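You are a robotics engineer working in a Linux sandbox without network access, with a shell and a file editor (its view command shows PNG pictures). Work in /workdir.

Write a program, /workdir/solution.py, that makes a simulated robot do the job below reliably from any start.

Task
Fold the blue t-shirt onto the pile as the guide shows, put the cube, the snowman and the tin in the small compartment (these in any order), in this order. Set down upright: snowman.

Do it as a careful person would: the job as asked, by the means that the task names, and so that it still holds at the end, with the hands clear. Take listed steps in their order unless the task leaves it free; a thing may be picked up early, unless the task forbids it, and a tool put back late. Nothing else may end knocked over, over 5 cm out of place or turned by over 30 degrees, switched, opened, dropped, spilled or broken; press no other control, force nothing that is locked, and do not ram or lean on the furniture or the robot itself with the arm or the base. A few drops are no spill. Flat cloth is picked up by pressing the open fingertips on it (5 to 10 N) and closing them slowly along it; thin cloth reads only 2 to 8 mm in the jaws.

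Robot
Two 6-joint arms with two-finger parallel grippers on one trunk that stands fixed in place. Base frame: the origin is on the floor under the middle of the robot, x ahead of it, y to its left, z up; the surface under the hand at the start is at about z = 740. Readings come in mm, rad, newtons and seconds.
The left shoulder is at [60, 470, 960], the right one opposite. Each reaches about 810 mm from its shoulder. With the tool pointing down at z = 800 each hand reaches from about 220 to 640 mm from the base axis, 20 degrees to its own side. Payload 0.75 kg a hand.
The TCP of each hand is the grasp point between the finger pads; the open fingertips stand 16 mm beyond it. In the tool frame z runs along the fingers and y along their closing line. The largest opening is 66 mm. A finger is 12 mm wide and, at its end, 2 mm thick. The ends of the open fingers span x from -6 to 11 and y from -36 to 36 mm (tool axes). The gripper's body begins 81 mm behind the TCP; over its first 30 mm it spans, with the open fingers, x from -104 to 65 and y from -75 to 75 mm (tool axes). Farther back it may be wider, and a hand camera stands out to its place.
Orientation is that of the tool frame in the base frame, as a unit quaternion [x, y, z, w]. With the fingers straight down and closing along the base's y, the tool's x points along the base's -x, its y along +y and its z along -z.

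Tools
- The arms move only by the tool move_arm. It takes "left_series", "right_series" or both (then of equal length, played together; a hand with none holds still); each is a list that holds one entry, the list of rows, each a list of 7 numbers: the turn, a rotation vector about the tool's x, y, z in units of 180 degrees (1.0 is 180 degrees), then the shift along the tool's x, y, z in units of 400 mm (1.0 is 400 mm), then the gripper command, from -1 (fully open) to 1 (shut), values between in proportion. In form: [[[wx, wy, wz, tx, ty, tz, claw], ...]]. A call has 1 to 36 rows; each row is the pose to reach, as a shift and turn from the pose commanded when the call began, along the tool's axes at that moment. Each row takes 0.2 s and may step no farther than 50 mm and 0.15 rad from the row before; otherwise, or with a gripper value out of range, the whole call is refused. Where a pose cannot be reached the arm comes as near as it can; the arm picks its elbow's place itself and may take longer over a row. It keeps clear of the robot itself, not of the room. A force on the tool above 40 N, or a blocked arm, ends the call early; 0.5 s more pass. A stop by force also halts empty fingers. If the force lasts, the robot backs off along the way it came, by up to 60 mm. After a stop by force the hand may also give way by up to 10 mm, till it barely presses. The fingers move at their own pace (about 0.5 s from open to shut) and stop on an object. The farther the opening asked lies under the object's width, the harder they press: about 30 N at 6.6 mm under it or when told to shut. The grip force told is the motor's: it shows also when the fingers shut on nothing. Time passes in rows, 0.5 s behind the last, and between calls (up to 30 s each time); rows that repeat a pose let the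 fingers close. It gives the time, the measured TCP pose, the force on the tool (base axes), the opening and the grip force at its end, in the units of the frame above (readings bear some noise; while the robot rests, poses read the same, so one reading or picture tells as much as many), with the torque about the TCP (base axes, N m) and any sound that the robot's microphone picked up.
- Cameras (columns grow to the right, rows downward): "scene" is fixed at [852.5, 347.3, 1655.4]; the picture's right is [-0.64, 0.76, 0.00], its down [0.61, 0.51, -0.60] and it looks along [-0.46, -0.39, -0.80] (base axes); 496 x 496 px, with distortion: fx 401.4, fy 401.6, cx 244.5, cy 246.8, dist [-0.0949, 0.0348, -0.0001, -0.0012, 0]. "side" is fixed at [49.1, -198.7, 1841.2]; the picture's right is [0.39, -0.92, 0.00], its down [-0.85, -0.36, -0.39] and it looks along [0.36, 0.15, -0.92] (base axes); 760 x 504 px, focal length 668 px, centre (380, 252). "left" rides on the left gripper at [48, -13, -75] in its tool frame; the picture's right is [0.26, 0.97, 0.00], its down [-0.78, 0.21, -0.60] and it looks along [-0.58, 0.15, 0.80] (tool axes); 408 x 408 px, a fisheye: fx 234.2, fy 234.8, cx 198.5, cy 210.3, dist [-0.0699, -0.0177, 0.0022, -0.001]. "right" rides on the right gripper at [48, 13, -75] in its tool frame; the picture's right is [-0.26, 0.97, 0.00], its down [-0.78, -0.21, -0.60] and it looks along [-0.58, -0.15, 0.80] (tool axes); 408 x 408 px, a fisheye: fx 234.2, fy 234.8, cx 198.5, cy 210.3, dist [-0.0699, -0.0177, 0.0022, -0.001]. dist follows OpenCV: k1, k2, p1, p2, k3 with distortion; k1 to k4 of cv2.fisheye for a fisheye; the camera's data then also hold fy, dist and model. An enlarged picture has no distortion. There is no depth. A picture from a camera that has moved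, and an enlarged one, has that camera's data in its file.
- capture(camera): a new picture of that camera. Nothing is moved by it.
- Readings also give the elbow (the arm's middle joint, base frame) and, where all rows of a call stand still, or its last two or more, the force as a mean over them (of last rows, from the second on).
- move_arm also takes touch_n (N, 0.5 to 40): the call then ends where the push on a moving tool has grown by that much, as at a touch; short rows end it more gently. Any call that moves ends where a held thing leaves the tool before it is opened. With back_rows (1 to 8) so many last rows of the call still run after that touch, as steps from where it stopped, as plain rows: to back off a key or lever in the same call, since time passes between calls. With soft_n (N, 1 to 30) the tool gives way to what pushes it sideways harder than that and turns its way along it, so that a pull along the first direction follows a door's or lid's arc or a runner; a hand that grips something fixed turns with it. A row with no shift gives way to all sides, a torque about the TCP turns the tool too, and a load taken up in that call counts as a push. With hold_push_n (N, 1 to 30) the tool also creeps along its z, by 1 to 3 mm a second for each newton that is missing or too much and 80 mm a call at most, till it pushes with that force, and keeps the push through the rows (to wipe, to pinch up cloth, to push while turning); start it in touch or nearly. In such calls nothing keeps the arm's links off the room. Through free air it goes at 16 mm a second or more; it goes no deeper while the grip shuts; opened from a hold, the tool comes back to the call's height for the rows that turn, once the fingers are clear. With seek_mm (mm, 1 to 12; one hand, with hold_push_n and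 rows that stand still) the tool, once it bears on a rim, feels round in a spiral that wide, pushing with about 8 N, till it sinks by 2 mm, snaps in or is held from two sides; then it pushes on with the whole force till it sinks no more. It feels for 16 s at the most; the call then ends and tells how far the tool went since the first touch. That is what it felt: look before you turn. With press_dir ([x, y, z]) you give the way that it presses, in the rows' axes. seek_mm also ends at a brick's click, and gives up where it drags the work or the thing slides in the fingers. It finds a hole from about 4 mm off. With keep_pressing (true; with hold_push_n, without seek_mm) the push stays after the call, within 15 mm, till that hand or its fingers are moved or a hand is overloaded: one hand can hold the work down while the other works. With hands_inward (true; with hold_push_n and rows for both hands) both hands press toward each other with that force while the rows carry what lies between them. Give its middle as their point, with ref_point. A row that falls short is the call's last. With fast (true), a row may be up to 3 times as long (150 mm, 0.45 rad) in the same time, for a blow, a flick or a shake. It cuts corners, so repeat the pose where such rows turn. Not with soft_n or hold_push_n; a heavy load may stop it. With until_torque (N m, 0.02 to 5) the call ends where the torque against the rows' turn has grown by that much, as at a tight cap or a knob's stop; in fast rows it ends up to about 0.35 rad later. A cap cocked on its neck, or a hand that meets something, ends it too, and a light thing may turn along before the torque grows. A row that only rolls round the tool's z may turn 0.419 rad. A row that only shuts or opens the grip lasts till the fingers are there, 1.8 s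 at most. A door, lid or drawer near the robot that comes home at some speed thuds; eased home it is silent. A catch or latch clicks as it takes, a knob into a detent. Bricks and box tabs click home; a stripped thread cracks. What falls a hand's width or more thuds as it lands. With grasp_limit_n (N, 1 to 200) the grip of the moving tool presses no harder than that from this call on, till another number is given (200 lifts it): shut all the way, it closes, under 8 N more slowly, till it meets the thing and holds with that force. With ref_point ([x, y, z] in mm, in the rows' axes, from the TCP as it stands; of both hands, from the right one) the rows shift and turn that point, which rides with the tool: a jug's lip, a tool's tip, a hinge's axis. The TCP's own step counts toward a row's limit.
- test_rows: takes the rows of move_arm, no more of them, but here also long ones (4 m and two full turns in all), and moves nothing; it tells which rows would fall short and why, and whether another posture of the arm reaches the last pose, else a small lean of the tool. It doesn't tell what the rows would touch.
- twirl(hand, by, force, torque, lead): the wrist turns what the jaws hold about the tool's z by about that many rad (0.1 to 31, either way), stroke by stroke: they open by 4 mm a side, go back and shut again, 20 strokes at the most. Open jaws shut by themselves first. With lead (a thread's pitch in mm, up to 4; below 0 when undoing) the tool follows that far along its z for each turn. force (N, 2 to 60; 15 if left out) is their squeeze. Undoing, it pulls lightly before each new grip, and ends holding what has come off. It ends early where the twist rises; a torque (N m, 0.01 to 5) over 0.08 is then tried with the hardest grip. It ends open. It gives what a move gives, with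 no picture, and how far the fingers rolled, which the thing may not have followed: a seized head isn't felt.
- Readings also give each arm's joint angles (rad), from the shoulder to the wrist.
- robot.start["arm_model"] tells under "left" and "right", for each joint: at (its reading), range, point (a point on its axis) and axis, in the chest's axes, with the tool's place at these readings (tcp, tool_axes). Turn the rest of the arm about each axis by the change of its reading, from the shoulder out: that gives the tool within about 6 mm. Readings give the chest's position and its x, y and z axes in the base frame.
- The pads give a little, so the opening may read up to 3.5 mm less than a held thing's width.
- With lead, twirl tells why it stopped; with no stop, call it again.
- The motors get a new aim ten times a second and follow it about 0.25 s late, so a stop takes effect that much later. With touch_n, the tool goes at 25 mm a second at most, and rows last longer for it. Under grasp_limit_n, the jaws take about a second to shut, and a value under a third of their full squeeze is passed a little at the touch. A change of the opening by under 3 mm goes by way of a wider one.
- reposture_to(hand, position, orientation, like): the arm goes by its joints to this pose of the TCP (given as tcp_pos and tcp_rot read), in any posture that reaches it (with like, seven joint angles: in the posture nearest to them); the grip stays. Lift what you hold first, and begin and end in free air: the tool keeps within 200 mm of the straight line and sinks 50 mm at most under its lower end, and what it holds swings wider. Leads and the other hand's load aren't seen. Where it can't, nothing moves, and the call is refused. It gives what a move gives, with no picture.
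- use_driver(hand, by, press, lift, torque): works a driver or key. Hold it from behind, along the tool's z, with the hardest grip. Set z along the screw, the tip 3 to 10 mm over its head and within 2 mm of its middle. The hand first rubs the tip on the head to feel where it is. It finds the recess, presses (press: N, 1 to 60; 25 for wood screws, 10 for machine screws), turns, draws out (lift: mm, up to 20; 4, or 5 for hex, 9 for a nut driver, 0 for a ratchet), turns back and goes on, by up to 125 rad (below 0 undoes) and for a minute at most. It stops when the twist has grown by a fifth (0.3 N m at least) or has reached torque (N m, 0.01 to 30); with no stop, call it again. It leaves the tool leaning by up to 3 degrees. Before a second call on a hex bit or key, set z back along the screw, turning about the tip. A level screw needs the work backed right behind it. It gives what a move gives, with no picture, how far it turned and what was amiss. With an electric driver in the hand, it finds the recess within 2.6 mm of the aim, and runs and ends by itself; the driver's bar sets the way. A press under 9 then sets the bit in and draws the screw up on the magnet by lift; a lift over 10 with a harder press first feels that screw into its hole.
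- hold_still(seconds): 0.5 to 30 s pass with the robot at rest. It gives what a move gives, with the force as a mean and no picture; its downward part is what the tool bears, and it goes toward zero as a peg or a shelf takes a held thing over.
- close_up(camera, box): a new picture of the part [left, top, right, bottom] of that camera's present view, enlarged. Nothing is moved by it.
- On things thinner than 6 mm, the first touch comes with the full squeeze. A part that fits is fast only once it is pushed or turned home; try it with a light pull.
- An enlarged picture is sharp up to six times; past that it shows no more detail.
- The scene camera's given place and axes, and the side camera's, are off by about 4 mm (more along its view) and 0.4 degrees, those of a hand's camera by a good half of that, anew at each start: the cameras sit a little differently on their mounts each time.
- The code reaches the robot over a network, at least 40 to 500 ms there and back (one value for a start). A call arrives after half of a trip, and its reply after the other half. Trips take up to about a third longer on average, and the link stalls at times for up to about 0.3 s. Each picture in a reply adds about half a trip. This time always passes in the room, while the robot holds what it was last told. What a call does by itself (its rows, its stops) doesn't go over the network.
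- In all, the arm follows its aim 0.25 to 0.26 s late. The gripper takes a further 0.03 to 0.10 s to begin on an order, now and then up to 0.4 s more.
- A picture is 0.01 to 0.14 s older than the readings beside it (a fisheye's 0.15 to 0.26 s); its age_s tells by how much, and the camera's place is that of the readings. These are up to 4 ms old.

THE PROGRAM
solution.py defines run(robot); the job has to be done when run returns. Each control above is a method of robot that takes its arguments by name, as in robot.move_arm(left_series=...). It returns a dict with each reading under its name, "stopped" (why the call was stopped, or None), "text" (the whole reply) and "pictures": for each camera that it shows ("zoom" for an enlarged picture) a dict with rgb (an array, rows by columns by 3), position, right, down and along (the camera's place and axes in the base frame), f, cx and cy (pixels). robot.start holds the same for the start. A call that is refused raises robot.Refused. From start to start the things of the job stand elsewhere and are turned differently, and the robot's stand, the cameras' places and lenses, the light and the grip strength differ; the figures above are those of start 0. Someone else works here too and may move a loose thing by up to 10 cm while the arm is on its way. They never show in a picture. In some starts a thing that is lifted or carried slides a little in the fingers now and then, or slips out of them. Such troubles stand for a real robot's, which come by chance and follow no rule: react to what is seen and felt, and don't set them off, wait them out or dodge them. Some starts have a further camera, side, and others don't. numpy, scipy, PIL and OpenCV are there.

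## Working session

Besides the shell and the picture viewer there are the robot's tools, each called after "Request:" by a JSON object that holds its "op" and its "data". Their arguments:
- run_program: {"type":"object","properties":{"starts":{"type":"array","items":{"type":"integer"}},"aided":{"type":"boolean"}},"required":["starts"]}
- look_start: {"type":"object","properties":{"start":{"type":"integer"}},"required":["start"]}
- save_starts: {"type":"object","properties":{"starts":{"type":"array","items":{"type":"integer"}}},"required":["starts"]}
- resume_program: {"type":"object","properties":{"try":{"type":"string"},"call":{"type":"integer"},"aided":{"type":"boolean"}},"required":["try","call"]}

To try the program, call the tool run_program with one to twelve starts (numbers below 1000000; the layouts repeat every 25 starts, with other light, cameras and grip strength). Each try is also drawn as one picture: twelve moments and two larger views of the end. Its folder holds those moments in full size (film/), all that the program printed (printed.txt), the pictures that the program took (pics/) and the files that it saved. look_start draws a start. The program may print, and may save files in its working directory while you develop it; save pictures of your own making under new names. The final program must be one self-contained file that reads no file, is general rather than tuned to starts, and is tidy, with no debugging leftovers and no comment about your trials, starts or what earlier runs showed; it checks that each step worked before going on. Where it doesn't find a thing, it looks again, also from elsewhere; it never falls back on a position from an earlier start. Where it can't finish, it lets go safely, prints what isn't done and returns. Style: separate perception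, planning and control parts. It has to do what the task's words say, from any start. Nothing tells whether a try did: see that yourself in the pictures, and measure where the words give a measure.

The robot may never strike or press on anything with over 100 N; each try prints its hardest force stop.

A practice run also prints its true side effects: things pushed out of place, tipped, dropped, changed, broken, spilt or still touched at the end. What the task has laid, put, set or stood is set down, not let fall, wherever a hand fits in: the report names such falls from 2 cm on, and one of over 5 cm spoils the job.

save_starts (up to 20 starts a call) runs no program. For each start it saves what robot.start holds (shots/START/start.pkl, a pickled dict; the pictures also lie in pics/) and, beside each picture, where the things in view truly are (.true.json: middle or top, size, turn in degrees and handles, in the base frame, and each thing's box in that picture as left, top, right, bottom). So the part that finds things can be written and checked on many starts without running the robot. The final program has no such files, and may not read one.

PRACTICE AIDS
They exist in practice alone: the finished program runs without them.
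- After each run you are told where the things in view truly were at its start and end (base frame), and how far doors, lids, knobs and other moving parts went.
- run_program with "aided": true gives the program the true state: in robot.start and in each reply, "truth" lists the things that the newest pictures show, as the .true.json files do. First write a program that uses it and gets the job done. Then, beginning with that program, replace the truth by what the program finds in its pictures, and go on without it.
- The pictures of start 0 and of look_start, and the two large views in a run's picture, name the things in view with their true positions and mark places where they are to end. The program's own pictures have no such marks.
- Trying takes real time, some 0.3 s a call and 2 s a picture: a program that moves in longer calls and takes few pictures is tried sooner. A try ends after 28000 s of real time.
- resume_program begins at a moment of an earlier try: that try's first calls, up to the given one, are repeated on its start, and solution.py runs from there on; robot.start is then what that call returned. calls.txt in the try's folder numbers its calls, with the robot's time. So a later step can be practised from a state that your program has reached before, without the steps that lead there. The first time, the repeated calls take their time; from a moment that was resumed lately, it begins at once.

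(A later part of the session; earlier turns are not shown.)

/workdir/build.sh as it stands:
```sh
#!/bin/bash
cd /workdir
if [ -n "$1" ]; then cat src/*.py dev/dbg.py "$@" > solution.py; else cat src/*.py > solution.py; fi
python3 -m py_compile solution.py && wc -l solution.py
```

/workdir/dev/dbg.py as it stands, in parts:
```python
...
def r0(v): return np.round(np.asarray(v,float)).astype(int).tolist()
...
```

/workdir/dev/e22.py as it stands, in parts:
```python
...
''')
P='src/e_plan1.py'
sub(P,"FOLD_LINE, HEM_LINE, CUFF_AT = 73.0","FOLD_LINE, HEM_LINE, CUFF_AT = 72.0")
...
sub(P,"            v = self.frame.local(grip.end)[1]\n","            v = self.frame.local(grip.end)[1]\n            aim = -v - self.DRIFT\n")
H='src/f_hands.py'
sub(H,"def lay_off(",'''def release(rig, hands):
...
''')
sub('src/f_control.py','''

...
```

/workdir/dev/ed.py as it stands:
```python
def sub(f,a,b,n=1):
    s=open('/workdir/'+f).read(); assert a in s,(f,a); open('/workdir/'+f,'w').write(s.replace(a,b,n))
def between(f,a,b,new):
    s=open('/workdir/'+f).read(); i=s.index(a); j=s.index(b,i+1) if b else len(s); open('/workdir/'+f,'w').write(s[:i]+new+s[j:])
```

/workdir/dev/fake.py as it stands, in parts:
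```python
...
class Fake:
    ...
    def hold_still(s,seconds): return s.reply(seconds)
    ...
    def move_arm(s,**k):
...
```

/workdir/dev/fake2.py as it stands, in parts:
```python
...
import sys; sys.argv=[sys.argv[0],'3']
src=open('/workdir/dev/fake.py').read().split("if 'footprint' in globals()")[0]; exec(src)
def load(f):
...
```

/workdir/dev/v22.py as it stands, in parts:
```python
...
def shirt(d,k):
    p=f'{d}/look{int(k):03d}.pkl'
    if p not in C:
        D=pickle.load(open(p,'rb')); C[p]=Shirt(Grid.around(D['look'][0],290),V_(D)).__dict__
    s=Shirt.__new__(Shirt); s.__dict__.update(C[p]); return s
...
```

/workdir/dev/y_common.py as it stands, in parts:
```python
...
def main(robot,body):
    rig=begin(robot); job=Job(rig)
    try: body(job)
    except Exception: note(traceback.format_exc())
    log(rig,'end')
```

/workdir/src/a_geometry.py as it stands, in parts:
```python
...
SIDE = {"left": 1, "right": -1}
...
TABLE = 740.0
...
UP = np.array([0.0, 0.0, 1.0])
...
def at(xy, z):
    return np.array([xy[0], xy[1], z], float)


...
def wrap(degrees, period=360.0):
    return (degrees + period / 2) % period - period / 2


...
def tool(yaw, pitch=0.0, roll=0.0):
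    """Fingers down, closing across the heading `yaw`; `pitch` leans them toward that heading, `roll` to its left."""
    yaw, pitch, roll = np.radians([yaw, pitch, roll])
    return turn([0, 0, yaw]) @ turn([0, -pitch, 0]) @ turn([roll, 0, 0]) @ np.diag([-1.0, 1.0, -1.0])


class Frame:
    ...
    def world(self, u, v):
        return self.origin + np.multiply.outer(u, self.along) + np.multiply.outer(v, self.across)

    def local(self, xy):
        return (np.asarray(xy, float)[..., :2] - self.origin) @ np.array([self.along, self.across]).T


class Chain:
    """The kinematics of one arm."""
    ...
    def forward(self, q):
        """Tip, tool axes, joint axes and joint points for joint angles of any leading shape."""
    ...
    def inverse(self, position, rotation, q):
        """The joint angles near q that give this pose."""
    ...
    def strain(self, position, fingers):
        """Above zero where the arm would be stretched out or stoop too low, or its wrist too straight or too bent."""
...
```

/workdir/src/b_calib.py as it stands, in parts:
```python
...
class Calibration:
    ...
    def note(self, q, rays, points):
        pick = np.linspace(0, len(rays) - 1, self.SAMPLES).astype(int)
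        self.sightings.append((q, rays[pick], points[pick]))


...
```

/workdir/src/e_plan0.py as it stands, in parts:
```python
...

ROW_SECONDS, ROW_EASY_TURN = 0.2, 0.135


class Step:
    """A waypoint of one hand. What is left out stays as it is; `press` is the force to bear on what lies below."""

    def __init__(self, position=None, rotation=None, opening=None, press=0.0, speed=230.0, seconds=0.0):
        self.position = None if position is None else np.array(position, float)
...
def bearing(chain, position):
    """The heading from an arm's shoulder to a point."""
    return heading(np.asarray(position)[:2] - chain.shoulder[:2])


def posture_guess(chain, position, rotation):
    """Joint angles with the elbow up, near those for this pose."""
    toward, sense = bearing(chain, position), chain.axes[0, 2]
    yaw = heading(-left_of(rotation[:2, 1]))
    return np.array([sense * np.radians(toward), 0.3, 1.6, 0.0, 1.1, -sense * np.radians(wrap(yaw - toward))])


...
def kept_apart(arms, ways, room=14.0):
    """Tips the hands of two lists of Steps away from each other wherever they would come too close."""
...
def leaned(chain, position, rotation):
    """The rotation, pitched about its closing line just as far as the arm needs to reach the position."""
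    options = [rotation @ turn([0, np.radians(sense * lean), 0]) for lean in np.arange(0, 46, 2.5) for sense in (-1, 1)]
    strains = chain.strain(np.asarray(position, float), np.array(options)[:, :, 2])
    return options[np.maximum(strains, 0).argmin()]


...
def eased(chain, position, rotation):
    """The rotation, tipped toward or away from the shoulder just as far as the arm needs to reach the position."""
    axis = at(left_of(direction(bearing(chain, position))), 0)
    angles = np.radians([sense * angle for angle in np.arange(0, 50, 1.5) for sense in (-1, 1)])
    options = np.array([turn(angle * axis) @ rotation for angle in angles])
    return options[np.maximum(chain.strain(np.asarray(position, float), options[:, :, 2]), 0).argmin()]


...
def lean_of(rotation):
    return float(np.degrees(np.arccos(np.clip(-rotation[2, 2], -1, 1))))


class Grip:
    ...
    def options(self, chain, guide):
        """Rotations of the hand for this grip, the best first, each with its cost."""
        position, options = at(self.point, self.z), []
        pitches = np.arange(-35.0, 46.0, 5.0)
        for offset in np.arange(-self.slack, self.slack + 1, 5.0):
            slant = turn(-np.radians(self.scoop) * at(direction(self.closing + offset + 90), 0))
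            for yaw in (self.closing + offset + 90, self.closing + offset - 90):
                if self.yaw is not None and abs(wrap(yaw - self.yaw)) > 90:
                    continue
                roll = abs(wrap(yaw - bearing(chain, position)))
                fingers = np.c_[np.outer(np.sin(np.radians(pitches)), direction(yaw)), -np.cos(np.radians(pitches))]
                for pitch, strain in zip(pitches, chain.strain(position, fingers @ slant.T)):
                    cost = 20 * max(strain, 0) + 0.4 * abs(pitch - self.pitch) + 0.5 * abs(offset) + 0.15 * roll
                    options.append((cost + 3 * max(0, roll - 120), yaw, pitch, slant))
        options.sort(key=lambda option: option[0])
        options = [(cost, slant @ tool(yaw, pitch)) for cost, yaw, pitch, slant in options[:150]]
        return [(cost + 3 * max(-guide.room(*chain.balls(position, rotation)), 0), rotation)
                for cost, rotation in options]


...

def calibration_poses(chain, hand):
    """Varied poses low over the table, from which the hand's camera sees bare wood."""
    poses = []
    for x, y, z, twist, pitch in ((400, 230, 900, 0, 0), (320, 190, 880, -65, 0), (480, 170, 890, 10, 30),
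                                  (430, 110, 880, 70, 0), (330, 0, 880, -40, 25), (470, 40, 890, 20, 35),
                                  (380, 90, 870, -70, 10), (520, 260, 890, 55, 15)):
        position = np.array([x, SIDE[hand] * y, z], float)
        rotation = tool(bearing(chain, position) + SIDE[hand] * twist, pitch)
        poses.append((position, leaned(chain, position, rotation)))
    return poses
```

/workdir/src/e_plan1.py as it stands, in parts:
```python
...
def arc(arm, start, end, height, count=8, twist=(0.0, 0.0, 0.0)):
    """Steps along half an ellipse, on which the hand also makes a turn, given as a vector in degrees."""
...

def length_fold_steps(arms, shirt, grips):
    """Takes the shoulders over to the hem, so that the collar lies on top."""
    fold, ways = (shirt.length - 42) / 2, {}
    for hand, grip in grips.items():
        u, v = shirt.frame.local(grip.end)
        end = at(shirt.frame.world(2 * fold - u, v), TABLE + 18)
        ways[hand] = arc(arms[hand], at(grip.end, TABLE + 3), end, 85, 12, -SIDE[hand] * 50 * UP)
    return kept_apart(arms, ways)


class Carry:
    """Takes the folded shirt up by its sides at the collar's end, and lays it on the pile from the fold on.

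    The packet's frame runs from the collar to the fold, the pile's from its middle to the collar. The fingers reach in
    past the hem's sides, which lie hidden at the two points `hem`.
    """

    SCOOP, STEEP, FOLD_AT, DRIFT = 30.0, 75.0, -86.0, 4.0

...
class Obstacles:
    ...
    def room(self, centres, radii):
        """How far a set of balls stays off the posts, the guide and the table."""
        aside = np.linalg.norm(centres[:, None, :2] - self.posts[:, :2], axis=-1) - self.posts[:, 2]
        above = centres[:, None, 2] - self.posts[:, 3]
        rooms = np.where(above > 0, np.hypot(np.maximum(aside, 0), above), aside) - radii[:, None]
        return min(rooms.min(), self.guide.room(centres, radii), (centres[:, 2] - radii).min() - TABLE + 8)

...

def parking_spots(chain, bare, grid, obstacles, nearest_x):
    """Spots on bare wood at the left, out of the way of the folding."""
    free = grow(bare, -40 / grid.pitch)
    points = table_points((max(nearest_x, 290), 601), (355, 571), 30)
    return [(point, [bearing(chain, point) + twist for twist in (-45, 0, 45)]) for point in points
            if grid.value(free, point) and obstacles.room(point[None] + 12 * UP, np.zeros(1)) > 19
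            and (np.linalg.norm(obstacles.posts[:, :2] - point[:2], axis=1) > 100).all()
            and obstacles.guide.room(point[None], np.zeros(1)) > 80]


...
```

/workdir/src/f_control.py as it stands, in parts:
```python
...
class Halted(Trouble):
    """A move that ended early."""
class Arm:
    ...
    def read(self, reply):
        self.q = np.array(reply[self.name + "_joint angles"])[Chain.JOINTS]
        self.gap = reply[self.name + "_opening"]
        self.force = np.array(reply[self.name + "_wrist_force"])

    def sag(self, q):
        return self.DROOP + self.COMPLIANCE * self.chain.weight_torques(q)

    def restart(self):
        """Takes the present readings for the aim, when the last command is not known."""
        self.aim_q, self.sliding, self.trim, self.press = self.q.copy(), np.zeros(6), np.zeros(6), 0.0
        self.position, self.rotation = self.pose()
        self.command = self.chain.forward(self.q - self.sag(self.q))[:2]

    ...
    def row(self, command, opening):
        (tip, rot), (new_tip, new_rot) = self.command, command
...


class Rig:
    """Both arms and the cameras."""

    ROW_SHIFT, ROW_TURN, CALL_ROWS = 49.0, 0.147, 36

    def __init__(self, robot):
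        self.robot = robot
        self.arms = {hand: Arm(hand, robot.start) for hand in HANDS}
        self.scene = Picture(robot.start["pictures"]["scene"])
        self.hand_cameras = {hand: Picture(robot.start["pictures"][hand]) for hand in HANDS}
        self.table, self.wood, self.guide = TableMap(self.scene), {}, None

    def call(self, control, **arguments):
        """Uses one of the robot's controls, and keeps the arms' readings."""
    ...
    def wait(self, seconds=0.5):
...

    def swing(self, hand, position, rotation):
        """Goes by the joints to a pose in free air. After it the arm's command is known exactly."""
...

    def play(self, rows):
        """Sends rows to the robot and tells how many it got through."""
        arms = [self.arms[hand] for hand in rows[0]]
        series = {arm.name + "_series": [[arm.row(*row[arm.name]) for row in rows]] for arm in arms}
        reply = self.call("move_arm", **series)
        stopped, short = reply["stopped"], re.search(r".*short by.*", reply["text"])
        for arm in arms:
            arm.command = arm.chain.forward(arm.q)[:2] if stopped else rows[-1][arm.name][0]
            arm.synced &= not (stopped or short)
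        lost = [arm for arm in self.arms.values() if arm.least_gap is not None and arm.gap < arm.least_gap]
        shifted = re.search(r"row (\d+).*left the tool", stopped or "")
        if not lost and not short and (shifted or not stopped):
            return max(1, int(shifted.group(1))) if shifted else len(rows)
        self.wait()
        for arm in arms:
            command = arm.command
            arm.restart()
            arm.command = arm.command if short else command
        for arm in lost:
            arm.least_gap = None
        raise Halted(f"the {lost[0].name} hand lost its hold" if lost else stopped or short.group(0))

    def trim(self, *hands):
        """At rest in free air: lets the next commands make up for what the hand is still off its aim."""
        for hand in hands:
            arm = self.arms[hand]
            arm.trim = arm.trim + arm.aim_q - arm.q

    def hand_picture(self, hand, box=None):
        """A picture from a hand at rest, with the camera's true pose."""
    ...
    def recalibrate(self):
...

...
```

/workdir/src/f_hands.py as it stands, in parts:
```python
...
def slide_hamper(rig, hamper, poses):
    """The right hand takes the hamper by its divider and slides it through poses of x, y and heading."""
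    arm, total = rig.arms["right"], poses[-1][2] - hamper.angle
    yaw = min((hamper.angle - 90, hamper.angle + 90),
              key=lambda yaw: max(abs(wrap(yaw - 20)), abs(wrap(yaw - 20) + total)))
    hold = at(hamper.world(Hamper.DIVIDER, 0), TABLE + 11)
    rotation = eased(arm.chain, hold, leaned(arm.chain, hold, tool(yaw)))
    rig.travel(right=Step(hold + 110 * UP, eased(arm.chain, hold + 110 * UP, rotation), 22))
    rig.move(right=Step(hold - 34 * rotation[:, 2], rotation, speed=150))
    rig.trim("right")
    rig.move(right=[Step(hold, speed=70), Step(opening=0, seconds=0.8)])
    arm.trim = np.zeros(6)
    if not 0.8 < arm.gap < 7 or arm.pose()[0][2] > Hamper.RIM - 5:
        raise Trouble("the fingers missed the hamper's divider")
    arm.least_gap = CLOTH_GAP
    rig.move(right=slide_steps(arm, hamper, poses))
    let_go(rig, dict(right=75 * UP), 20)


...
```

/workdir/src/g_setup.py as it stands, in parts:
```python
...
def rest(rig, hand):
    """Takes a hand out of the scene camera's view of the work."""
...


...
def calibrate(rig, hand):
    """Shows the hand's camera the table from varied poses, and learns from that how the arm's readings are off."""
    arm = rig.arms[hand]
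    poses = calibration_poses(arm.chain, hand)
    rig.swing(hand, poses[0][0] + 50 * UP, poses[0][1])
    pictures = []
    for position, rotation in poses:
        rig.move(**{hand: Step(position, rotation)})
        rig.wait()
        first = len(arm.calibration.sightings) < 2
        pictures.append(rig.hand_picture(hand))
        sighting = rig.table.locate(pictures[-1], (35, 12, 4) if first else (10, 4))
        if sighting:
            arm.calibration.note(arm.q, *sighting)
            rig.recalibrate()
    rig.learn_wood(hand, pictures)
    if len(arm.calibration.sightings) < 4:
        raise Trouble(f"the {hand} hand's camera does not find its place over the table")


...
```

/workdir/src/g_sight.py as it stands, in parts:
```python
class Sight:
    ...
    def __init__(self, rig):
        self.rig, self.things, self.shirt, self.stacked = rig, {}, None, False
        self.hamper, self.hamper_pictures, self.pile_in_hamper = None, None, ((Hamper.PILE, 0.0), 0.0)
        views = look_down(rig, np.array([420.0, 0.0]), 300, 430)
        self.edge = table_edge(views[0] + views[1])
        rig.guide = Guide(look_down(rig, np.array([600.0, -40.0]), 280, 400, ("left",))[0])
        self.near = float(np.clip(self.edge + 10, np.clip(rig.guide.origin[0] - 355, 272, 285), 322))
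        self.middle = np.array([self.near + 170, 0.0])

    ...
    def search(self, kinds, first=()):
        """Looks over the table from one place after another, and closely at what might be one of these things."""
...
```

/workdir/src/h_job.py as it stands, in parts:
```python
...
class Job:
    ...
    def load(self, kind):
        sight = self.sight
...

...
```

```bash
cd /workdir; grep -h "short by" runs/0{15,16,17,18,19,20,21,22}_start*/log.txt | grep '^!!' | cut -c1-260 | head -50; grep -n -B6 -A3 "robot's body" runs/022_start131/log.txt | cut -c1-230 | head -40
```

```text
!! play: Halted('right hand out of reach, approached as far as the arm can: row 10 (row 10: joint 2 at its end (1 is at the shoulder); short by 5.0 mm and 0.0 rad)')
!! play: Halted('right hand out of reach, approached as far as the arm can: row 2 (row 2: joint 2 at its end (1 is at the shoulder); short by 9.0 mm and 0.017 rad)')
!! play: Halted('right hand out of reach, approached as far as the arm can: row 2 (row 2: joint 2 at its end (1 is at the shoulder); short by 7.0 mm and 0.017 rad)')
!! play: Halted('right hand out of reach, approached as far as the arm can: row 2 (row 2: joint 2 at its end (1 is at the shoulder); short by 8.0 mm and 0.017 rad)')
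!! play: Halted('right hand out of reach, approached as far as the arm can: row 2 (row 2: joint 2 at its end (1 is at the shoulder); short by 8.0 mm and 0.017 rad)')
!! play: Halted('right hand out of reach, approached as far as the arm can: row 3 (row 3: joint 2 at its end (1 is at the shoulder); short by 15.0 mm and 0.017 rad)')
!! play: Halted('right hand out of reach, approached as far as the arm can: row 1 (row 1: joint 2 at its end (1 is at the shoulder); short by 10.0 mm and 0.017 rad)')
!! play: Halted('right hand out of reach, approached as far as the arm can: row 3 (row 3: joint 2 at its end (1 is at the shoulder); short by 7.0 mm and 0.017 rad)')
!! play: Halted('right hand out of reach, approached as far as the arm can: row 2 (row 2: joint 2 at its end (1 is at the shoulder); short by 6.0 mm and 0.017 rad)')
!! play: Halted('right hand out of reach, approached as far as the arm can: row 2 (row 2: joint 2 at its end (1 is at the shoulder); short by 9.0 mm and 0.017 rad)')
!! play: Halted('right hand out of reach, approached as far as the arm can: row 2 (row 2: joint 2 at its end (1 is at the shoulder); short by 7.0 mm and 0.017 rad)')
!! play: Halted('right hand out of reach, approached as far as the arm can: row 2 (row 2: joint 2 at its end (1 is at the shoulder); short by 15.0 mm and 0.017 rad)')
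!! play: Halted('right hand out of reach, approached as far as the arm can: row 2 (row 2: joint 2 at its end (1 is at the shoulder); short by 17.0 mm and 0.017 rad)')
!! play: Halted('right hand out of reach, approached as far as the arm can: row 2 (row 2: joint 2 at its end (1 is at the shoulder); short by 6.0 mm and 0.017 rad)')
!! play: Halted('right hand out of reach, approached as far as the arm can: row 2 (row 2: joint 2 at its end (1 is at the shoulder); short by 8.0 mm and 0.017 rad)')
!! play: Halted('right hand out of reach, approached as far as the arm can: row 2 (row 2: joint 2 at its end (1 is at the shoulder); short by 9.0 mm and 0.017 rad)')
!! play: Halted('right hand out of reach, approached as far as the arm can: row 3 (row 3: joint 2 at its end (1 is at the shoulder); short by 9.0 mm and 0.017 rad)')
!! play: Halted('right hand out of reach, approached as far as the arm can: row 2 (row 2: joint 2 at its end (1 is at the shoulder); short by 16.0 mm and 0.017 rad)')
!! play: Halted('right hand out of reach, approached as far as the arm can: row 1 (row 1: joint 2 at its end (1 is at the shoulder); short by 6.0 mm and 0.017 rad)')
!! play: Halted('right hand out of reach, approached as far as the arm can: row 3 (row 3: joint 2 at its end (1 is at the shoulder); short by 10.0 mm and 0.017 rad)')
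!! play: Halted('right hand out of reach, approached as far as the arm can: row 2 (row 2: joint 2 at its end (1 is at the shoulder); short by 16.0 mm and 0.017 rad)')
!! play: Halted('right hand out of reach, approached as far as the arm can: row 2 (row 2: joint 2 at its end (1 is at the shoulder); short by 7.0 mm and 0.017 rad)')
!! play: Halted('right hand out of reach, approached as far as the arm can: row 2 (row 2: joint 2 at its end (1 is at the shoulder); short by 16.0 mm and 0.017 rad)')
!! play: Halted('right hand out of reach, approached as far as the arm can: row 2 (row 2: joint 2 at its end (1 is at the shoulder); short by 18.0 mm and 0.017 rad)')
!! play: Halted('right hand out of reach, approached as far as the arm can: row 2 (row 2: joint 2 at its end (1 is at the shoulder); short by 14.0 mm and 0.017 rad)')
!! play: Halted('right hand out of reach, approached as far as the arm can: row 1 (row 1: joint 2 at its end (1 is at the shoulder); short by 6.0 mm and 0.017 rad)')
!! play: Halted('right hand out of reach, approached as far as the arm can: row 2 (row 2: joint 2 at its end (1 is at the shoulder); short by 6.0 mm and 0.017 rad)')
!! play: Halted('right hand out of reach, approached as far as the arm can: row 2 (row 2: joint 2 at its end (1 is at the shoulder); short by 18.0 mm and 0.017 rad)')
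!! play: Halted('right hand out of reach, approached as far as the arm can: row 2 (row 2: joint 2 at its end (1 is at the shoulder); short by 16.0 mm and 0.017 rad)')
!! play: Halted('right hand out of reach, approached as far as the arm can: row 1 (row 1: joint 2 at its end (1 is at the shoulder); short by 11.0 mm and 0.017 rad)')
!! play: Halted('right hand out of reach, approached as far as the arm can: row 3 (row 3: joint 2 at its end (1 is at the shoulder); short by 9.0 mm and 0.017 rad)')
!! play: Halted('right hand out of reach, approached as far as the arm can: row 2 (row 2: joint 2 at its end (1 is at the shoulder); short by 10.0 mm and 0.017 rad)')
!! play: Halted('right hand out of reach, approached as far as the arm can: row 2 (row 2: joint 2 at its end (1 is at the shoulder); short by 17.0 mm and 0.017 rad)')
!! play: Halted('right hand out of reach, approached as far as the arm can: row 2 (row 2: joint 2 at its end (1 is at the shoulder); short by 8.0 mm and 0.017 rad)')
!! play: Halted('right hand out of reach, approached as far as the arm can: row 2 (row 2: joint 2 at its end (1 is at the shoulder); short by 9.0 mm and 0.017 rad)')
!! play: Halted('right hand out of reach, approached as far as the arm can: row 3 (row 3: joint 2 at its end (1 is at the shoulder); short by 9.0 mm and 0.017 rad)')
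!! play: Halted('right hand out of reach, approached as far as the arm can: row 3 (row 3: joint 2 at its end (1 is at the shoulder); short by 10.0 mm and 0.017 rad)')
!! play: Halted('right hand out of reach, approached as far as the arm can: row 3 (row 3: joint 2 at its end (1 is at the shoulder); short by 16.0 mm and 0.017 rad)')
!! play: Halted('right hand out of reach, approached as far as the arm can: row 3 (row 3: joint 2 at its end (1 is at the shoulder); short by 16.0 mm and 0.017 rad)')
!! play: Halted('right hand out of reach, approached as far as the arm can: row 3 (row 3: joint 2 at its end (1 is at the shoulder); short by 9.0 mm and 0.017 rad)')
!! play: Halted('right hand out of reach, approached as far as the arm can: row 1 (row 1: joint 2 at its end (1 is at the shoulder); short by 8.0 mm and 0.0 rad)')
!! play: Halted('right hand out of reach, approached as far as the arm can: row 2 (row 2: joint 2 at its end (1 is at the shoulder); short by 7.0 mm and 0.017 rad)')
!! play: Halted('right hand out of reach, approached as far as the arm can: row 3 (row 3: joint 2 at its end (1 is at the shoulder); short by 9.0 mm and 0.017 rad)')
!! play: Halted('right hand out of reach, approached as far as the arm can: row 2 (row 2: joint 2 at its end (1 is at the shoulder); short by 9.0 mm and 0.017 rad)')
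!! play: Halted('right hand out of reach, approached as far as the arm can: row 3 (row 3: joint 2 at its end (1 is at the shoulder); short by 10.0 mm and 0.017 rad)')
!! play: Halted('right hand out of reach, approached as far as the arm can: row 2 (row 2: joint 2 at its end (1 is at the shoulder); short by 14.0 mm and 0.017 rad)')
!! play: Halted('right hand out of reach, approached as far as the arm can: row 2 (row 2: joint 2 at its end (1 is at the shoulder); short by 6.0 mm and 0.017 rad)')
!! play: Halted('right hand out of reach, approached as far as the arm can: row 1 (row 1: joint 2 at its end (1 is at the shoulder); short by 8.0 mm and 0.0 rad)')
!! play: Halted('right hand out of reach, approached as far as the arm can: row 1 (row 1: joint 2 at its end (1 is at the shoulder); short by 8.0 mm and 0.0 rad)')
!! play: Halted('right hand out of reach, approached as far as the arm can: row 2 (row 2: joint 2 at its end (1 is at the shoulder); short by 8.0 mm and 0.017 rad)')
59-[241 t=388.0 real=1105] top4 look28 area=68189 hem=[[268, -108, 743], [265, 69, 748]] sl=[[530, -30, 756], [532, -172, 747]] neck=[590, 41, 742] open=0.71 top=766.0
60-fold_in right cuff_fold_steps hem side 128
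61-[244 t=396.6 real=1136] pinch yaw2/lean22 | r aim=[505, -157, 742] d=[8.8, -7.0, 6.4] rot=[-0.4, -0.7, -0.9] F=[-5, -5, 13] gap=1.9 q=[26, 50, 72, 30, 51, 10]
62-[252 t=406.0 real=1212] top5 look29 area=46783 hem=[[269, -42, 747], [266, 68, 748]] sl=[[533, -25, 753], [528, 66, 764]] neck=[592, 43, 742] open=0.5 top=766.0
63-strip [134, 137, 139, 139, 139, 140, 141, 146] 344
64-[256 t=417.7 real=1251] pinch yaw64/lean35 yaw-56/lean25 | r aim=[563, -32, 747] d=[4.3, -6.3, 8.7] rot=[-0.2, -0.5, -0.2] F=[8, 4, 7] gap=2.3 q=[34, 63, 50, 31, 39, -46] | l aim=[567, 75, 745] d=[6.7, 3.3, 4.3] rot=[0.3, 0.2, 
65:!! play: Halted("left hand out of reach, approached as far as the arm can: row 20 (row 20: the arm would meet the robot's body; short by 10.0 mm and 0.035 rad)")
66-[260 t=430.6 real=1397] free_hands
67-[269 t=437.9 real=1410] top6 look30 area=50164 hem=[[258, -39, 748], [257, 73, 746]] sl=[[515, -25, 746], [486, 55, 766]] neck=[576, 39, 742] open=0.53 top=770.0
68-strip [157, 158, 159, 158, 152, 150, 148, 147] 329
69-[273 t=448.7 real=1439] pinch yaw62/lean35 yaw-58/lean20 | r aim=[545, -37, 747] d=[8.1, -5.7, 8.9] rot=[-0.1, -0.9, -0.6] F=[7, 4, 4] gap=2.3 q=[35, 58, 59, 32, 33, -46] | l aim=[553, 71, 745] d=[3.5, 4.5, 4.3] rot=[-0.4, 0.1,
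70:!! play: Halted("left hand out of reach, approached as far as the arm can: row 19 (row 19: the arm would meet the robot's body; short by 6.0 mm and 0.017 rad)")
71:!! play: Halted("left hand out of reach, approached as far as the arm can: row 1 (row 1: the arm would meet the robot's body; short by 15.0 mm and 0.052 rad)")
72-[277 t=456.7 real=1515] free_hands
73-[287 t=472.1 real=1599] top7 look31 area=21782 hem=[[267, -35, 746], [255, 72, 746]] sl=[[308, -25, 763], [340, 21, 745]] neck=[246, 29, 748] open=0.27 top=775.0
74-!! fold: Trouble("the t-shirt does not lie folded to the pile's size")
```

```bash
cd /workdir; grep -n "body" runs/022_start131/calls.txt | cut -c1-400 | head; cat > dev/z_body.py <<'EOF'
def body(job):
    rig=job.rig; rest(rig,'right'); arm=rig.arms['left']
    for yaw,pitch,roll in ((-106,25,0),(-106,35,0),(-106,35,-15),(-106,10,0),(-90,25,0),(-70,25,0),(-125,25,0),(0,0,0),(-45,0,0),(-72,20,0)):
        R=tool(yaw,pitch,roll); rig.swing('left',np.array([340.,100,900]),R); out=[]
        for y,z in ((75,758),(75,800),(30,758),(130,758),(130,1060)):
            tip,rot=arm.command; p=np.array([150.,y,z]); r=rig.robot.test_rows(left_series=[[arm.row((p,rot),66)]])
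            m=re.search(r'\((row.*)\)',r['text']); out.append(f"{y},{z}: "+(m.group(1) if m else r['text'])[:110])
        note(yaw,pitch,roll); [note('   ',o) for o in out]
    note(r['text'])
    R=tool(-106,25); rig.swing('left',np.array([300.,75,850]),R); tip,rot=arm.command
    rows=[arm.row((tip+(-d,0,0),rot),66) for d in (30,60,90,120,90,60,30)]
    r=rig.robot.move_arm(left_series=[rows]); note(r['stopped']); note(r['text']); note(tip,arm.chain.forward(np.array(r['left_joint angles'])[Chain.JOINTS])[0])
def run(robot): main(robot,body)
EOF
./build.sh dev/y_common.py dev/z_body.py
```

```text
2591 solution.py
```

Request:
{"op": "run_program", "data": {"starts": [131]}}

```text
start 131: the program ran to its end; ended at 30 s after 63 calls; force stops 0; side effects: none; picture: runs/024_start131/film.png
truly, at the start (base frame, mm): blue baby t-shirt middle [514.0, -40.0, 760.0], its own corners (two of the hem, then the upper outer ends) [[465.0, -35.0, 741.0], [496.0, -28.0, 742.0], [445.0, -32.0, 743.0], [560.0, -81.0, 741.0]], the middle of its top edge [498.0, 28.0, 742.0], 28% lying open; cube middle [564.0, 110.0, 758.0], turned 4.0 degrees; small compartment top [580.0, -464.0, 744.0], turned -86.0 degrees; snowman middle [416.0, 139.0, 771.0], turned -87.0 degrees; tin middle [500.0, 186.0, 752.0], turned -116.0 degrees; folded teal baby t-shirt middle [418.0, -481.0, 774.0], turned -85.0 degrees; folded red baby t-shirt middle [428.0, -474.0, 754.0], turned -87.0 degrees; brown gift hamper middle [466.0, -473.0, 752.0], turned -86.0 degrees
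truly, at the end (base frame, mm): blue baby t-shirt middle [514.0, -40.0, 760.0], its own corners (two of the hem, then the upper outer ends) [[465.0, -35.0, 741.0], [496.0, -28.0, 742.0], [445.0, -32.0, 743.0], [560.0, -81.0, 741.0]], the middle of its top edge [498.0, 28.0, 742.0], 28% lying open; cube middle [564.0, 110.0, 758.0], turned 4.0 degrees; small compartment top [580.0, -464.0, 744.0], turned -86.0 degrees; snowman middle [416.0, 139.0, 771.0], turned -87.0 degrees; tin middle [500.0, 186.0, 752.0], turned -116.0 degrees; folded teal baby t-shirt middle [418.0, -481.0, 774.0], turned -85.0 degrees; folded red baby t-shirt middle [428.0, -474.0, 754.0], turned -87.0 degrees; brown gift hamper middle [466.0, -473.0, 752.0], turned -86.0 degrees
```

```bash
cd /workdir; cat runs/024_start131/log.txt | cut -c1-400
```

```text
-106 25 0
    75,758: row 1: the arm would meet the robot's body; short by 91.0 mm and 0.0 rad; no clear posture reaches the last po
    75,800: row 1: the arm would meet the robot's body; short by 72.0 mm and 0.0 rad; no clear posture reaches the last po
    30,758: row 1: the arm would meet the robot's body; short by 93.0 mm and 0.0 rad; no clear posture reaches the last po
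    130,758: row 1: the arm would meet the robot's body; short by 91.0 mm and 0.0 rad; no clear posture reaches the last po
    130,1060: every row is in reach
-106 35 0
    75,758: row 1: the arm would meet the robot's body; short by 89.0 mm and 0.0 rad; no clear posture reaches the last po
    75,800: row 1: the arm would meet the robot's body; short by 72.0 mm and 0.0 rad; no clear posture reaches the last po
    30,758: row 1: the arm would meet the robot's body; short by 92.0 mm and 0.0 rad; no clear posture reaches the last po
    130,758: row 1: the arm would meet the robot's body; short by 89.0 mm and 0.0 rad; no clear posture reaches the last po
    130,1060: every row is in reach
-106 35 -15
    75,758: row 1: the arm would meet the robot's body; short by 78.0 mm and 0.0 rad; no clear posture reaches the last po
    75,800: row 1: the arm would meet the robot's body; short by 67.0 mm and 0.0 rad; no clear posture reaches the last po
    30,758: row 1: the arm would meet the robot's body; short by 82.0 mm and 0.0 rad; no clear posture reaches the last po
    130,758: row 1: the arm would meet the robot's body; short by 79.0 mm and 0.0 rad; no clear posture reaches the last po
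    130,1060: every row is in reach
-106 10 0
    75,758: row 1: the arm would meet the robot's body; short by 92.0 mm and 0.0 rad; no clear posture reaches the last po
    75,800: row 1: the arm would meet the robot's body; short by 72.0 mm and 0.0 rad; no clear posture reaches the last po
    30,758: row 1: the arm would meet the robot's body; short by 94.0 mm and 0.0 rad; no clear posture reaches the last po
    130,758: row 1: the arm would meet the robot's body; short by 92.0 mm and 0.0 rad; no clear posture reaches the last po
    130,1060: every row is in reach
-90 25 0
    75,758: row 1: the arm would meet the robot's body; short by 97.0 mm and 0.0 rad; no clear posture reaches the last po
    75,800: row 1: the arm would meet the robot's body; short by 74.0 mm and 0.0 rad; no clear posture reaches the last po
    30,758: row 1: the arm would meet the robot's body; short by 100.0 mm and 0.0 rad; no clear posture reaches the last p
    130,758: row 1: the arm would meet the robot's body; short by 97.0 mm and 0.0 rad; no clear posture reaches the last po
    130,1060: every row is in reach
-70 25 0
    75,758: row 1: the arm would meet the robot's body; short by 100.0 mm and 0.0 rad; no clear posture reaches the last p
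    75,800: row 1: the arm would meet the robot's body; short by 75.0 mm and 0.0 rad; no clear posture reaches the last po
    30,758: row 1: the arm would meet the robot's body; short by 104.0 mm and 0.0 rad; no clear posture reaches the last p
    130,758: row 1: the arm would meet the robot's body; short by 100.0 mm and 0.0 rad; no clear posture reaches the last p
    130,1060: every row is in reach
-125 25 0
    75,758: row 1: the arm would meet the robot's body; short by 83.0 mm and 0.0 rad; no clear posture reaches the last po
    75,800: row 1: the arm would meet the robot's body; short by 68.0 mm and 0.0 rad; no clear posture reaches the last po
    30,758: row 1: the arm would meet the robot's body; short by 88.0 mm and 0.0 rad; no clear posture reaches the last po
    130,758: row 1: the arm would meet the robot's body; short by 83.0 mm and 0.0 rad; no clear posture reaches the last po
    130,1060: every row is in reach
0 0 0
    75,758: row 1: the arm would meet the robot's body; short by 59.0 mm and 0.0 rad; no clear posture reaches the last po
    75,800: row 1: the arm would meet the robot's body; short by 47.0 mm and 0.0 rad; no clear posture reaches the last po
    30,758: row 1: the arm would meet the robot's body; short by 62.0 mm and 0.0 rad; no clear posture reaches the last po
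    130,758: row 1: the arm would meet the robot's body; short by 59.0 mm and 0.0 rad; no clear posture reaches the last po
    130,1060: every row is in reach
-45 0 0
    75,758: row 1: the arm would meet the robot's body; short by 89.0 mm and 0.0 rad; no clear posture reaches the last po
    75,800: row 1: the arm would meet the robot's body; short by 70.0 mm and 0.0 rad; no clear posture reaches the last po
    30,758: row 1: the arm would meet the robot's body; short by 92.0 mm and 0.0 rad; no clear posture reaches the last po
    130,758: row 1: the arm would meet the robot's body; short by 89.0 mm and 0.0 rad; no clear posture reaches the last po
    130,1060: every row is in reach
-72 20 0
    75,758: row 1: the arm would meet the robot's body; short by 99.0 mm and 0.0 rad; no clear posture reaches the last po
    75,800: row 1: the arm would meet the robot's body; short by 75.0 mm and 0.0 rad; no clear posture reaches the last po
    30,758: row 1: the arm would meet the robot's body; short by 102.0 mm and 0.0 rad; no clear posture reaches the last p
    130,758: row 1: the arm would meet the robot's body; short by 99.0 mm and 0.0 rad; no clear posture reaches the last po
    130,1060: every row is in reach
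every row is in reach
None
time_s: 30.2
left_tcp_pos: [271.0, 81.5, 870.2]
left_tcp_rot: [0.776, 0.591, -0.173, 0.134]
left_wrist_force: [-3.3, 3.3, 0.8]
left_ft_torque: [-0.08, 0.01, 0.06]
left_opening: 66.1
left_grasp_force: 0.1
left_joint angles: [0.92, 0.295, 0.0, 1.916, 0.538, 0.724, -1.293]
left_elbow: [147.0, 354.9, 1229.9]
right_tcp_pos: [311.2, -469.8, 956.9]
right_tcp_rot: [-0.001, 1.0, 0.002, 0.001]
right_wrist_force: [0.7, 0.4, -0.1]
right_ft_torque: [-0.03, 0.07, -0.02]
right_opening: 66.1
right_grasp_force: 0.0
right_joint angles: [-0.002, -0.291, 0.0, 2.231, 0.003, 1.203, -0.007]
right_elbow: [31.1, -470.1, 1263.8]
left joints allow a turn about the tool's z of: [1.745, -4.363]
chest position: [-0.0, -0.1, 959.9]
chest axes: [[1.0, 0.0, 0.0], [0.0, 1.0, 0.0], [0.0, 0.0, 1.0]]
[303.04264735  69.96811416 861.26458384] [268.94986344  74.5426462  855.4409394 ]
[63 t=30.2 real=29] end
```

```bash
cd /workdir; cat > dev/z_body.py <<'EOF'
def body(job):
    rig=job.rig; rest(rig,'right'); arm=rig.arms['left']
    R=tool(-90,25); rig.swing('left',np.array([300.,75,800]),R); rig.swing('right',np.array([400.,-300,900]),tool(0)); tip,rot=arm.command
    rows=[arm.row((tip+(-d,0,0),rot),66) for d in (30,60,88,60,30,0,-30)]
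    r=rig.robot.move_arm(left_series=[rows],right_series=[[[0,0,0,0,0,-k*10/400,-1] for k in range(1,8)]]); note('stopped:',r['stopped']); note(r['text']); note(tip,arm.chain.forward(np.array(r['left_joint angles'])[Chain.JOINTS])[0],rig.arms['right'].command[0])
    r=rig.robot.hold_still(seconds=0.5); note(r['left_tcp_pos'],r['right_tcp_pos'])
    r=rig.robot.move_arm(left_series=[[[0,0,0,0,0,0,-1]]*3],right_series=[[[0,0,0,0,0,0,-1]]*3]); note(r['left_tcp_pos'],r['right_tcp_pos'],r['stopped'])
def run(robot): main(robot,body)
EOF
./build.sh dev/y_common.py dev/z_body.py
```

```text
2586 solution.py
```

Request:
{"op": "run_program", "data": {"starts": [131], "aided": true}}

```text
start 131: the program ran to its end; ended at 9 s after 6 calls; force stops 0; side effects: none; picture: runs/025_start131/film.png
truly, at the start (base frame, mm): blue baby t-shirt middle [514.0, -40.0, 760.0], its own corners (two of the hem, then the upper outer ends) [[465.0, -35.0, 741.0], [496.0, -28.0, 742.0], [445.0, -32.0, 743.0], [560.0, -81.0, 741.0]], the middle of its top edge [498.0, 28.0, 742.0], 28% lying open; cube middle [564.0, 110.0, 758.0], turned 4.0 degrees; small compartment top [580.0, -464.0, 744.0], turned -86.0 degrees; snowman middle [416.0, 139.0, 771.0], turned -87.0 degrees; tin middle [500.0, 186.0, 752.0], turned -116.0 degrees; folded teal baby t-shirt middle [418.0, -481.0, 774.0], turned -85.0 degrees; folded red baby t-shirt middle [428.0, -474.0, 754.0], turned -87.0 degrees; brown gift hamper middle [466.0, -473.0, 752.0], turned -86.0 degrees
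truly, at the end (base frame, mm): blue baby t-shirt middle [514.0, -40.0, 760.0], its own corners (two of the hem, then the upper outer ends) [[465.0, -35.0, 741.0], [496.0, -28.0, 742.0], [445.0, -32.0, 743.0], [560.0, -81.0, 741.0]], the middle of its top edge [498.0, 28.0, 742.0], 28% lying open; cube middle [564.0, 110.0, 758.0], turned 4.0 degrees; small compartment top [580.0, -464.0, 744.0], turned -86.0 degrees; snowman middle [416.0, 139.0, 771.0], turned -87.0 degrees; tin middle [500.0, 186.0, 752.0], turned -116.0 degrees; folded teal baby t-shirt middle [418.0, -481.0, 774.0], turned -85.0 degrees; folded red baby t-shirt middle [428.0, -474.0, 754.0], turned -87.0 degrees; brown gift hamper middle [466.0, -473.0, 752.0], turned -86.0 degrees
```

```bash
cd /workdir; cat runs/025_start131/log.txt | cut -c1-400
```

```text
stopped: None
time_s: 6.8
left_tcp_pos: [227.6, 79.1, 814.2]
left_tcp_rot: [0.689, 0.692, -0.152, 0.153]
left_wrist_force: [2.8, -3.4, -2.1]
left_ft_torque: [0.02, 0.02, -0.04]
left_opening: 66.1
left_grasp_force: 0.0
left_joint angles: [1.072, 0.335, 0.0, 2.101, 0.579, 0.374, -1.004]
left_elbow: [134.1, 334.0, 1224.1]
left hand out of reach, approached as far as the arm can: row 3 (row 3: the arm would meet the robot's body; short by 15.0 mm and 0.0 rad)
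right_tcp_pos: [396.7, -301.7, 939.9]
right_tcp_rot: [0.0, 1.0, -0.004, -0.006]
right_wrist_force: [0.1, -0.3, -2.6]
right_ft_torque: [0.0, -0.03, 0.08]
right_opening: 66.1
right_grasp_force: 0.0
right_joint angles: [0.464, 0.138, 0.0, 1.806, 0.0, 1.213, 0.463]
right_elbow: [148.8, -424.9, 1249.0]
left joints allow a turn about the tool's z of: [2.094, -4.014]
right joints allow a turn about the tool's z of: [2.443, -3.491]
chest position: [-0.0, -0.1, 959.9]
chest axes: [[1.0, 0.0, 0.0], [0.0, 1.0, 0.0], [0.0, 0.0, 1.0]]
[303.85986708  69.91486242 810.43354781] [227.55321407  72.10375961 799.61189967] [ 403.7323088  -298.13892874  908.61831543]
[227.6, 79.3, 814.3] [397.0, -301.4, 940.8]
[227.4, 79.4, 814.3] [397.2, -301.3, 941.2] None
[6 t=9.2 real=7] end
```

```bash
cd /workdir; cat > /tmp/e2.py <<'EOF'
import sys; sys.path.insert(0,'/workdir/dev')
from ed import *
f='src/f_control.py'
between(f,'    def play(self, rows):','    def trim(self','''    def play(self, rows):
        """Sends rows to the robot and tells how many it got through. A slip or a small shortfall is no halt."""
        arms = [self.arms[hand] for hand in rows[0]]
        series = {arm.name + "_series": [[arm.row(*row[arm.name]) for row in rows]] for arm in arms}
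        reply = self.call("move_arm", **series)
        stopped = reply["stopped"]
        slip = re.search(r"row (\\d+).*left the tool", stopped or "")
        done, reason = int(slip[1]) if slip else len(rows), None if slip else stopped
        short = re.findall(r"((left|right).*?row (\\d+).*short by ([\\d.]+) mm and ([\\d.]+) rad.*)", reply["text"])
        for line, _, row, shift, angle in short:
            done = min(done, int(row))
            reason = line if float(shift) + 100 * float(angle) > self.SMALL_SHORTFALL else reason
        for arm in arms:
            arm.command = rows[max(done, 1) - 1][arm.name][0]
            if stopped or arm.name in [hand for _, hand, *_ in short]:
                arm.command, arm.synced = arm.chain.forward(arm.q if stopped else arm.q - arm.sag(arm.q))[:2], False
        for arm in self.arms.values():
            if arm.least_gap is not None and arm.gap < arm.least_gap:
                arm.least_gap, reason = None, f"the {arm.name} hand lost its hold"
        if not reason:
            return max(done, 1)
        self.wait()
        for arm in arms:
            command = arm.command
            arm.restart()
            arm.command = command
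        raise Halted(reason)

''')
sub(f,'ROW_SHIFT, ROW_TURN, CALL_ROWS = 49.0, 0.147, 36','ROW_SHIFT, ROW_TURN, CALL_ROWS, SMALL_SHORTFALL = 49.0, 0.147, 36, 15.0')
f='src/e_plan0.py'
sub(f,'''ROW_SECONDS, ROW_EASY_TURN = 0.2, 0.135
''','''ROW_SECONDS, ROW_EASY_TURN = 0.2, 0.135


def nearest_x(yaw):
    """How close to the robot's stand a hand with this yaw can come down to the table."""
    return 210 + 44 * abs(np.sin(np.radians(yaw)))
''')
sub(f,'''                roll = abs(wrap(yaw - bearing(chain, position)))
                fingers''','''                roll, cramped = abs(wrap(yaw - bearing(chain, position))), max(nearest_x(yaw) - position[0], 0)
                fingers''')
sub(f,'''options.append((cost + 3 * max(0, roll - 120), yaw, pitch, slant))''','''options.append((cost + 3 * max(0, roll - 120) + 15 * cramped, yaw, pitch, slant))''')
between(f,'def calibration_poses','\0' if False else None,'''def calibration_poses(chain, hand):
    """Varied poses low over the table, from which the hand's camera may see bare wood."""
    poses = []
    for x, y, z, twist, pitch in ((400, 230, 900, 0, 0), (320, 190, 880, -65, 0), (480, 170, 890, 10, 30),
                                  (430, 110, 880, 70, 0), (330, 0, 880, -40, 25), (470, 40, 890, 20, 35),
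                                  (380, 90, 870, -70, 10), (520, 260, 890, 55, 15), (480, 190, 920, -55, 5),
                                  (450, 60, 900, -55, 25), (440, 160, 940, 45, 10), (530, 130, 900, -25, 30)):
        position = np.array([x, SIDE[hand] * y, z], float)
        rotation = tool(bearing(chain, position) + SIDE[hand] * twist, pitch)
        poses.append((position, leaned(chain, position, rotation)))
    return poses


''')
sub('src/g_setup.py','''            rig.recalibrate()
''','''            rig.recalibrate()
        if len(arm.calibration.sightings) >= 8:
            break
''')
f='src/e_plan1.py'
between(f,'def length_fold_steps','class Carry','''def length_fold_steps(arms, shirt, grips):
    """Takes the shoulders over to the hem and a little past it, as far as the robot's stand leaves room."""
    places, ways = {hand: shirt.frame.local(grip.end) for hand, grip in grips.items()}, {}
    ends = {hand: shirt.frame.world(shirt.length - 42 - u, v) for hand, (u, v) in places.items()}
    cramped = max(nearest_x(90) - min(end[0] for end in ends.values()), 0)
    for hand, grip in grips.items():
        end = at(ends[hand] + cramped * shirt.frame.along, TABLE + 18)
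        ways[hand] = arc(arms[hand], at(grip.end, TABLE + 3), end, 85, 12, -SIDE[hand] * 50 * UP)
    return kept_apart(arms, ways)


''')
sub(f,'def parking_spots(chain, bare, grid, obstacles, nearest_x):','def parking_spots(chain, bare, grid, obstacles, least_x):')
sub(f,'max(nearest_x, 290)','max(least_x, 290)')
sub('src/g_sight.py','np.clip(rig.guide.origin[0] - 355, 272, 285)','np.clip(rig.guide.origin[0] - 355, 275, 285)')
sub('src/f_hands.py','eased(arm.chain, hold + 110 * UP, rotation), 22))','eased(arm.chain, hold + 110 * UP, rotation), 26))')
EOF
python3 /tmp/e2.py; cat > dev/v32.py <<'EOF'
exec(open('dev/t1.py').read())
class R:
    def __init__(s,st): s.start=st
st=pickle.load(open(f'cache/start131.pkl','rb')); rig=Rig(R(st))
for h,a in rig.arms.items():
    for p,r in calibration_poses(a.chain,h):
        q=a.chain.inverse(p,r,posture_guess(a.chain,p,r)); print(h,r0(p),round(float(a.chain.strain(p,r[:,2]))),r0(lean_of(r)),r0(np.degrees(q)))
    print(r0(np.degrees(a.chain.limits)))
EOF
python3 dev/v32.py; tail -5 src/e_plan0.py | cat -A | tail -4
```

```text
left [400, 230, 900] -43 0 [35, 16, 97, 0, 67, 0]
left [320, 190, 880] -40 0 [47, 12, 107, 0, 61, -65]
left [480, 170, 890] -18 30 [38, 18, 102, -12, 31, 21]
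left [430, 110, 880] -38 0 [44, 36, 68, 0, 76, 70]
left [330, 0, 880] -38 25 [53, 29, 83, 23, 52, -59]
left [470, 40, 890] -24 35 [51, 31, 83, -24, 36, 41]
left [380, 90, 870] -43 10 [46, 31, 80, 10, 67, -78]
left [520, 260, 890] -43 15 [30, 28, 81, -14, 64, 66]
left [480, 190, 920] -38 5 [32, 30, 71, 4, 76, -58]
left [450, 60, 900] -47 25 [38, 37, 67, 24, 67, -71]
left [440, 160, 940] -43 10 [42, 23, 79, -8, 72, 50]
left [530, 130, 900] -32 30 [30, 30, 80, 21, 46, -42]
[[-175, 175], [-104, 70], [2, 178], [-175, 175], [-105, 126], [-175, 175]]
right [400, -230, 900] -43 0 [35, 16, 97, 0, 67, 0]
right [320, -190, 880] -40 0 [47, 12, 107, 0, 61, -65]
right [480, -170, 890] -18 30 [38, 18, 102, -12, 31, 21]
right [430, -110, 880] -38 0 [44, 36, 68, 0, 76, 70]
right [330, 0, 880] -38 25 [53, 29, 83, 23, 52, -59]
right [470, -40, 890] -24 35 [51, 31, 83, -24, 37, 41]
right [380, -90, 870] -43 10 [46, 31, 80, 10, 67, -78]
right [520, -260, 890] -43 15 [30, 28, 81, -14, 64, 66]
right [480, -190, 920] -38 5 [32, 30, 71, 4, 76, -58]
right [450, -60, 900] -47 25 [38, 37, 67, 24, 67, -71]
right [440, -160, 940] -43 10 [42, 23, 79, -8, 72, 50]
right [530, -130, 900] -32 30 [30, 30, 80, 21, 46, -42]
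[[-175, 175], [-104, 70], [2, 178], [-175, 175], [-105, 126], [-175, 175]]
        poses.append((position, leaned(chain, position, rotation)))$
    return poses$
$
$
```

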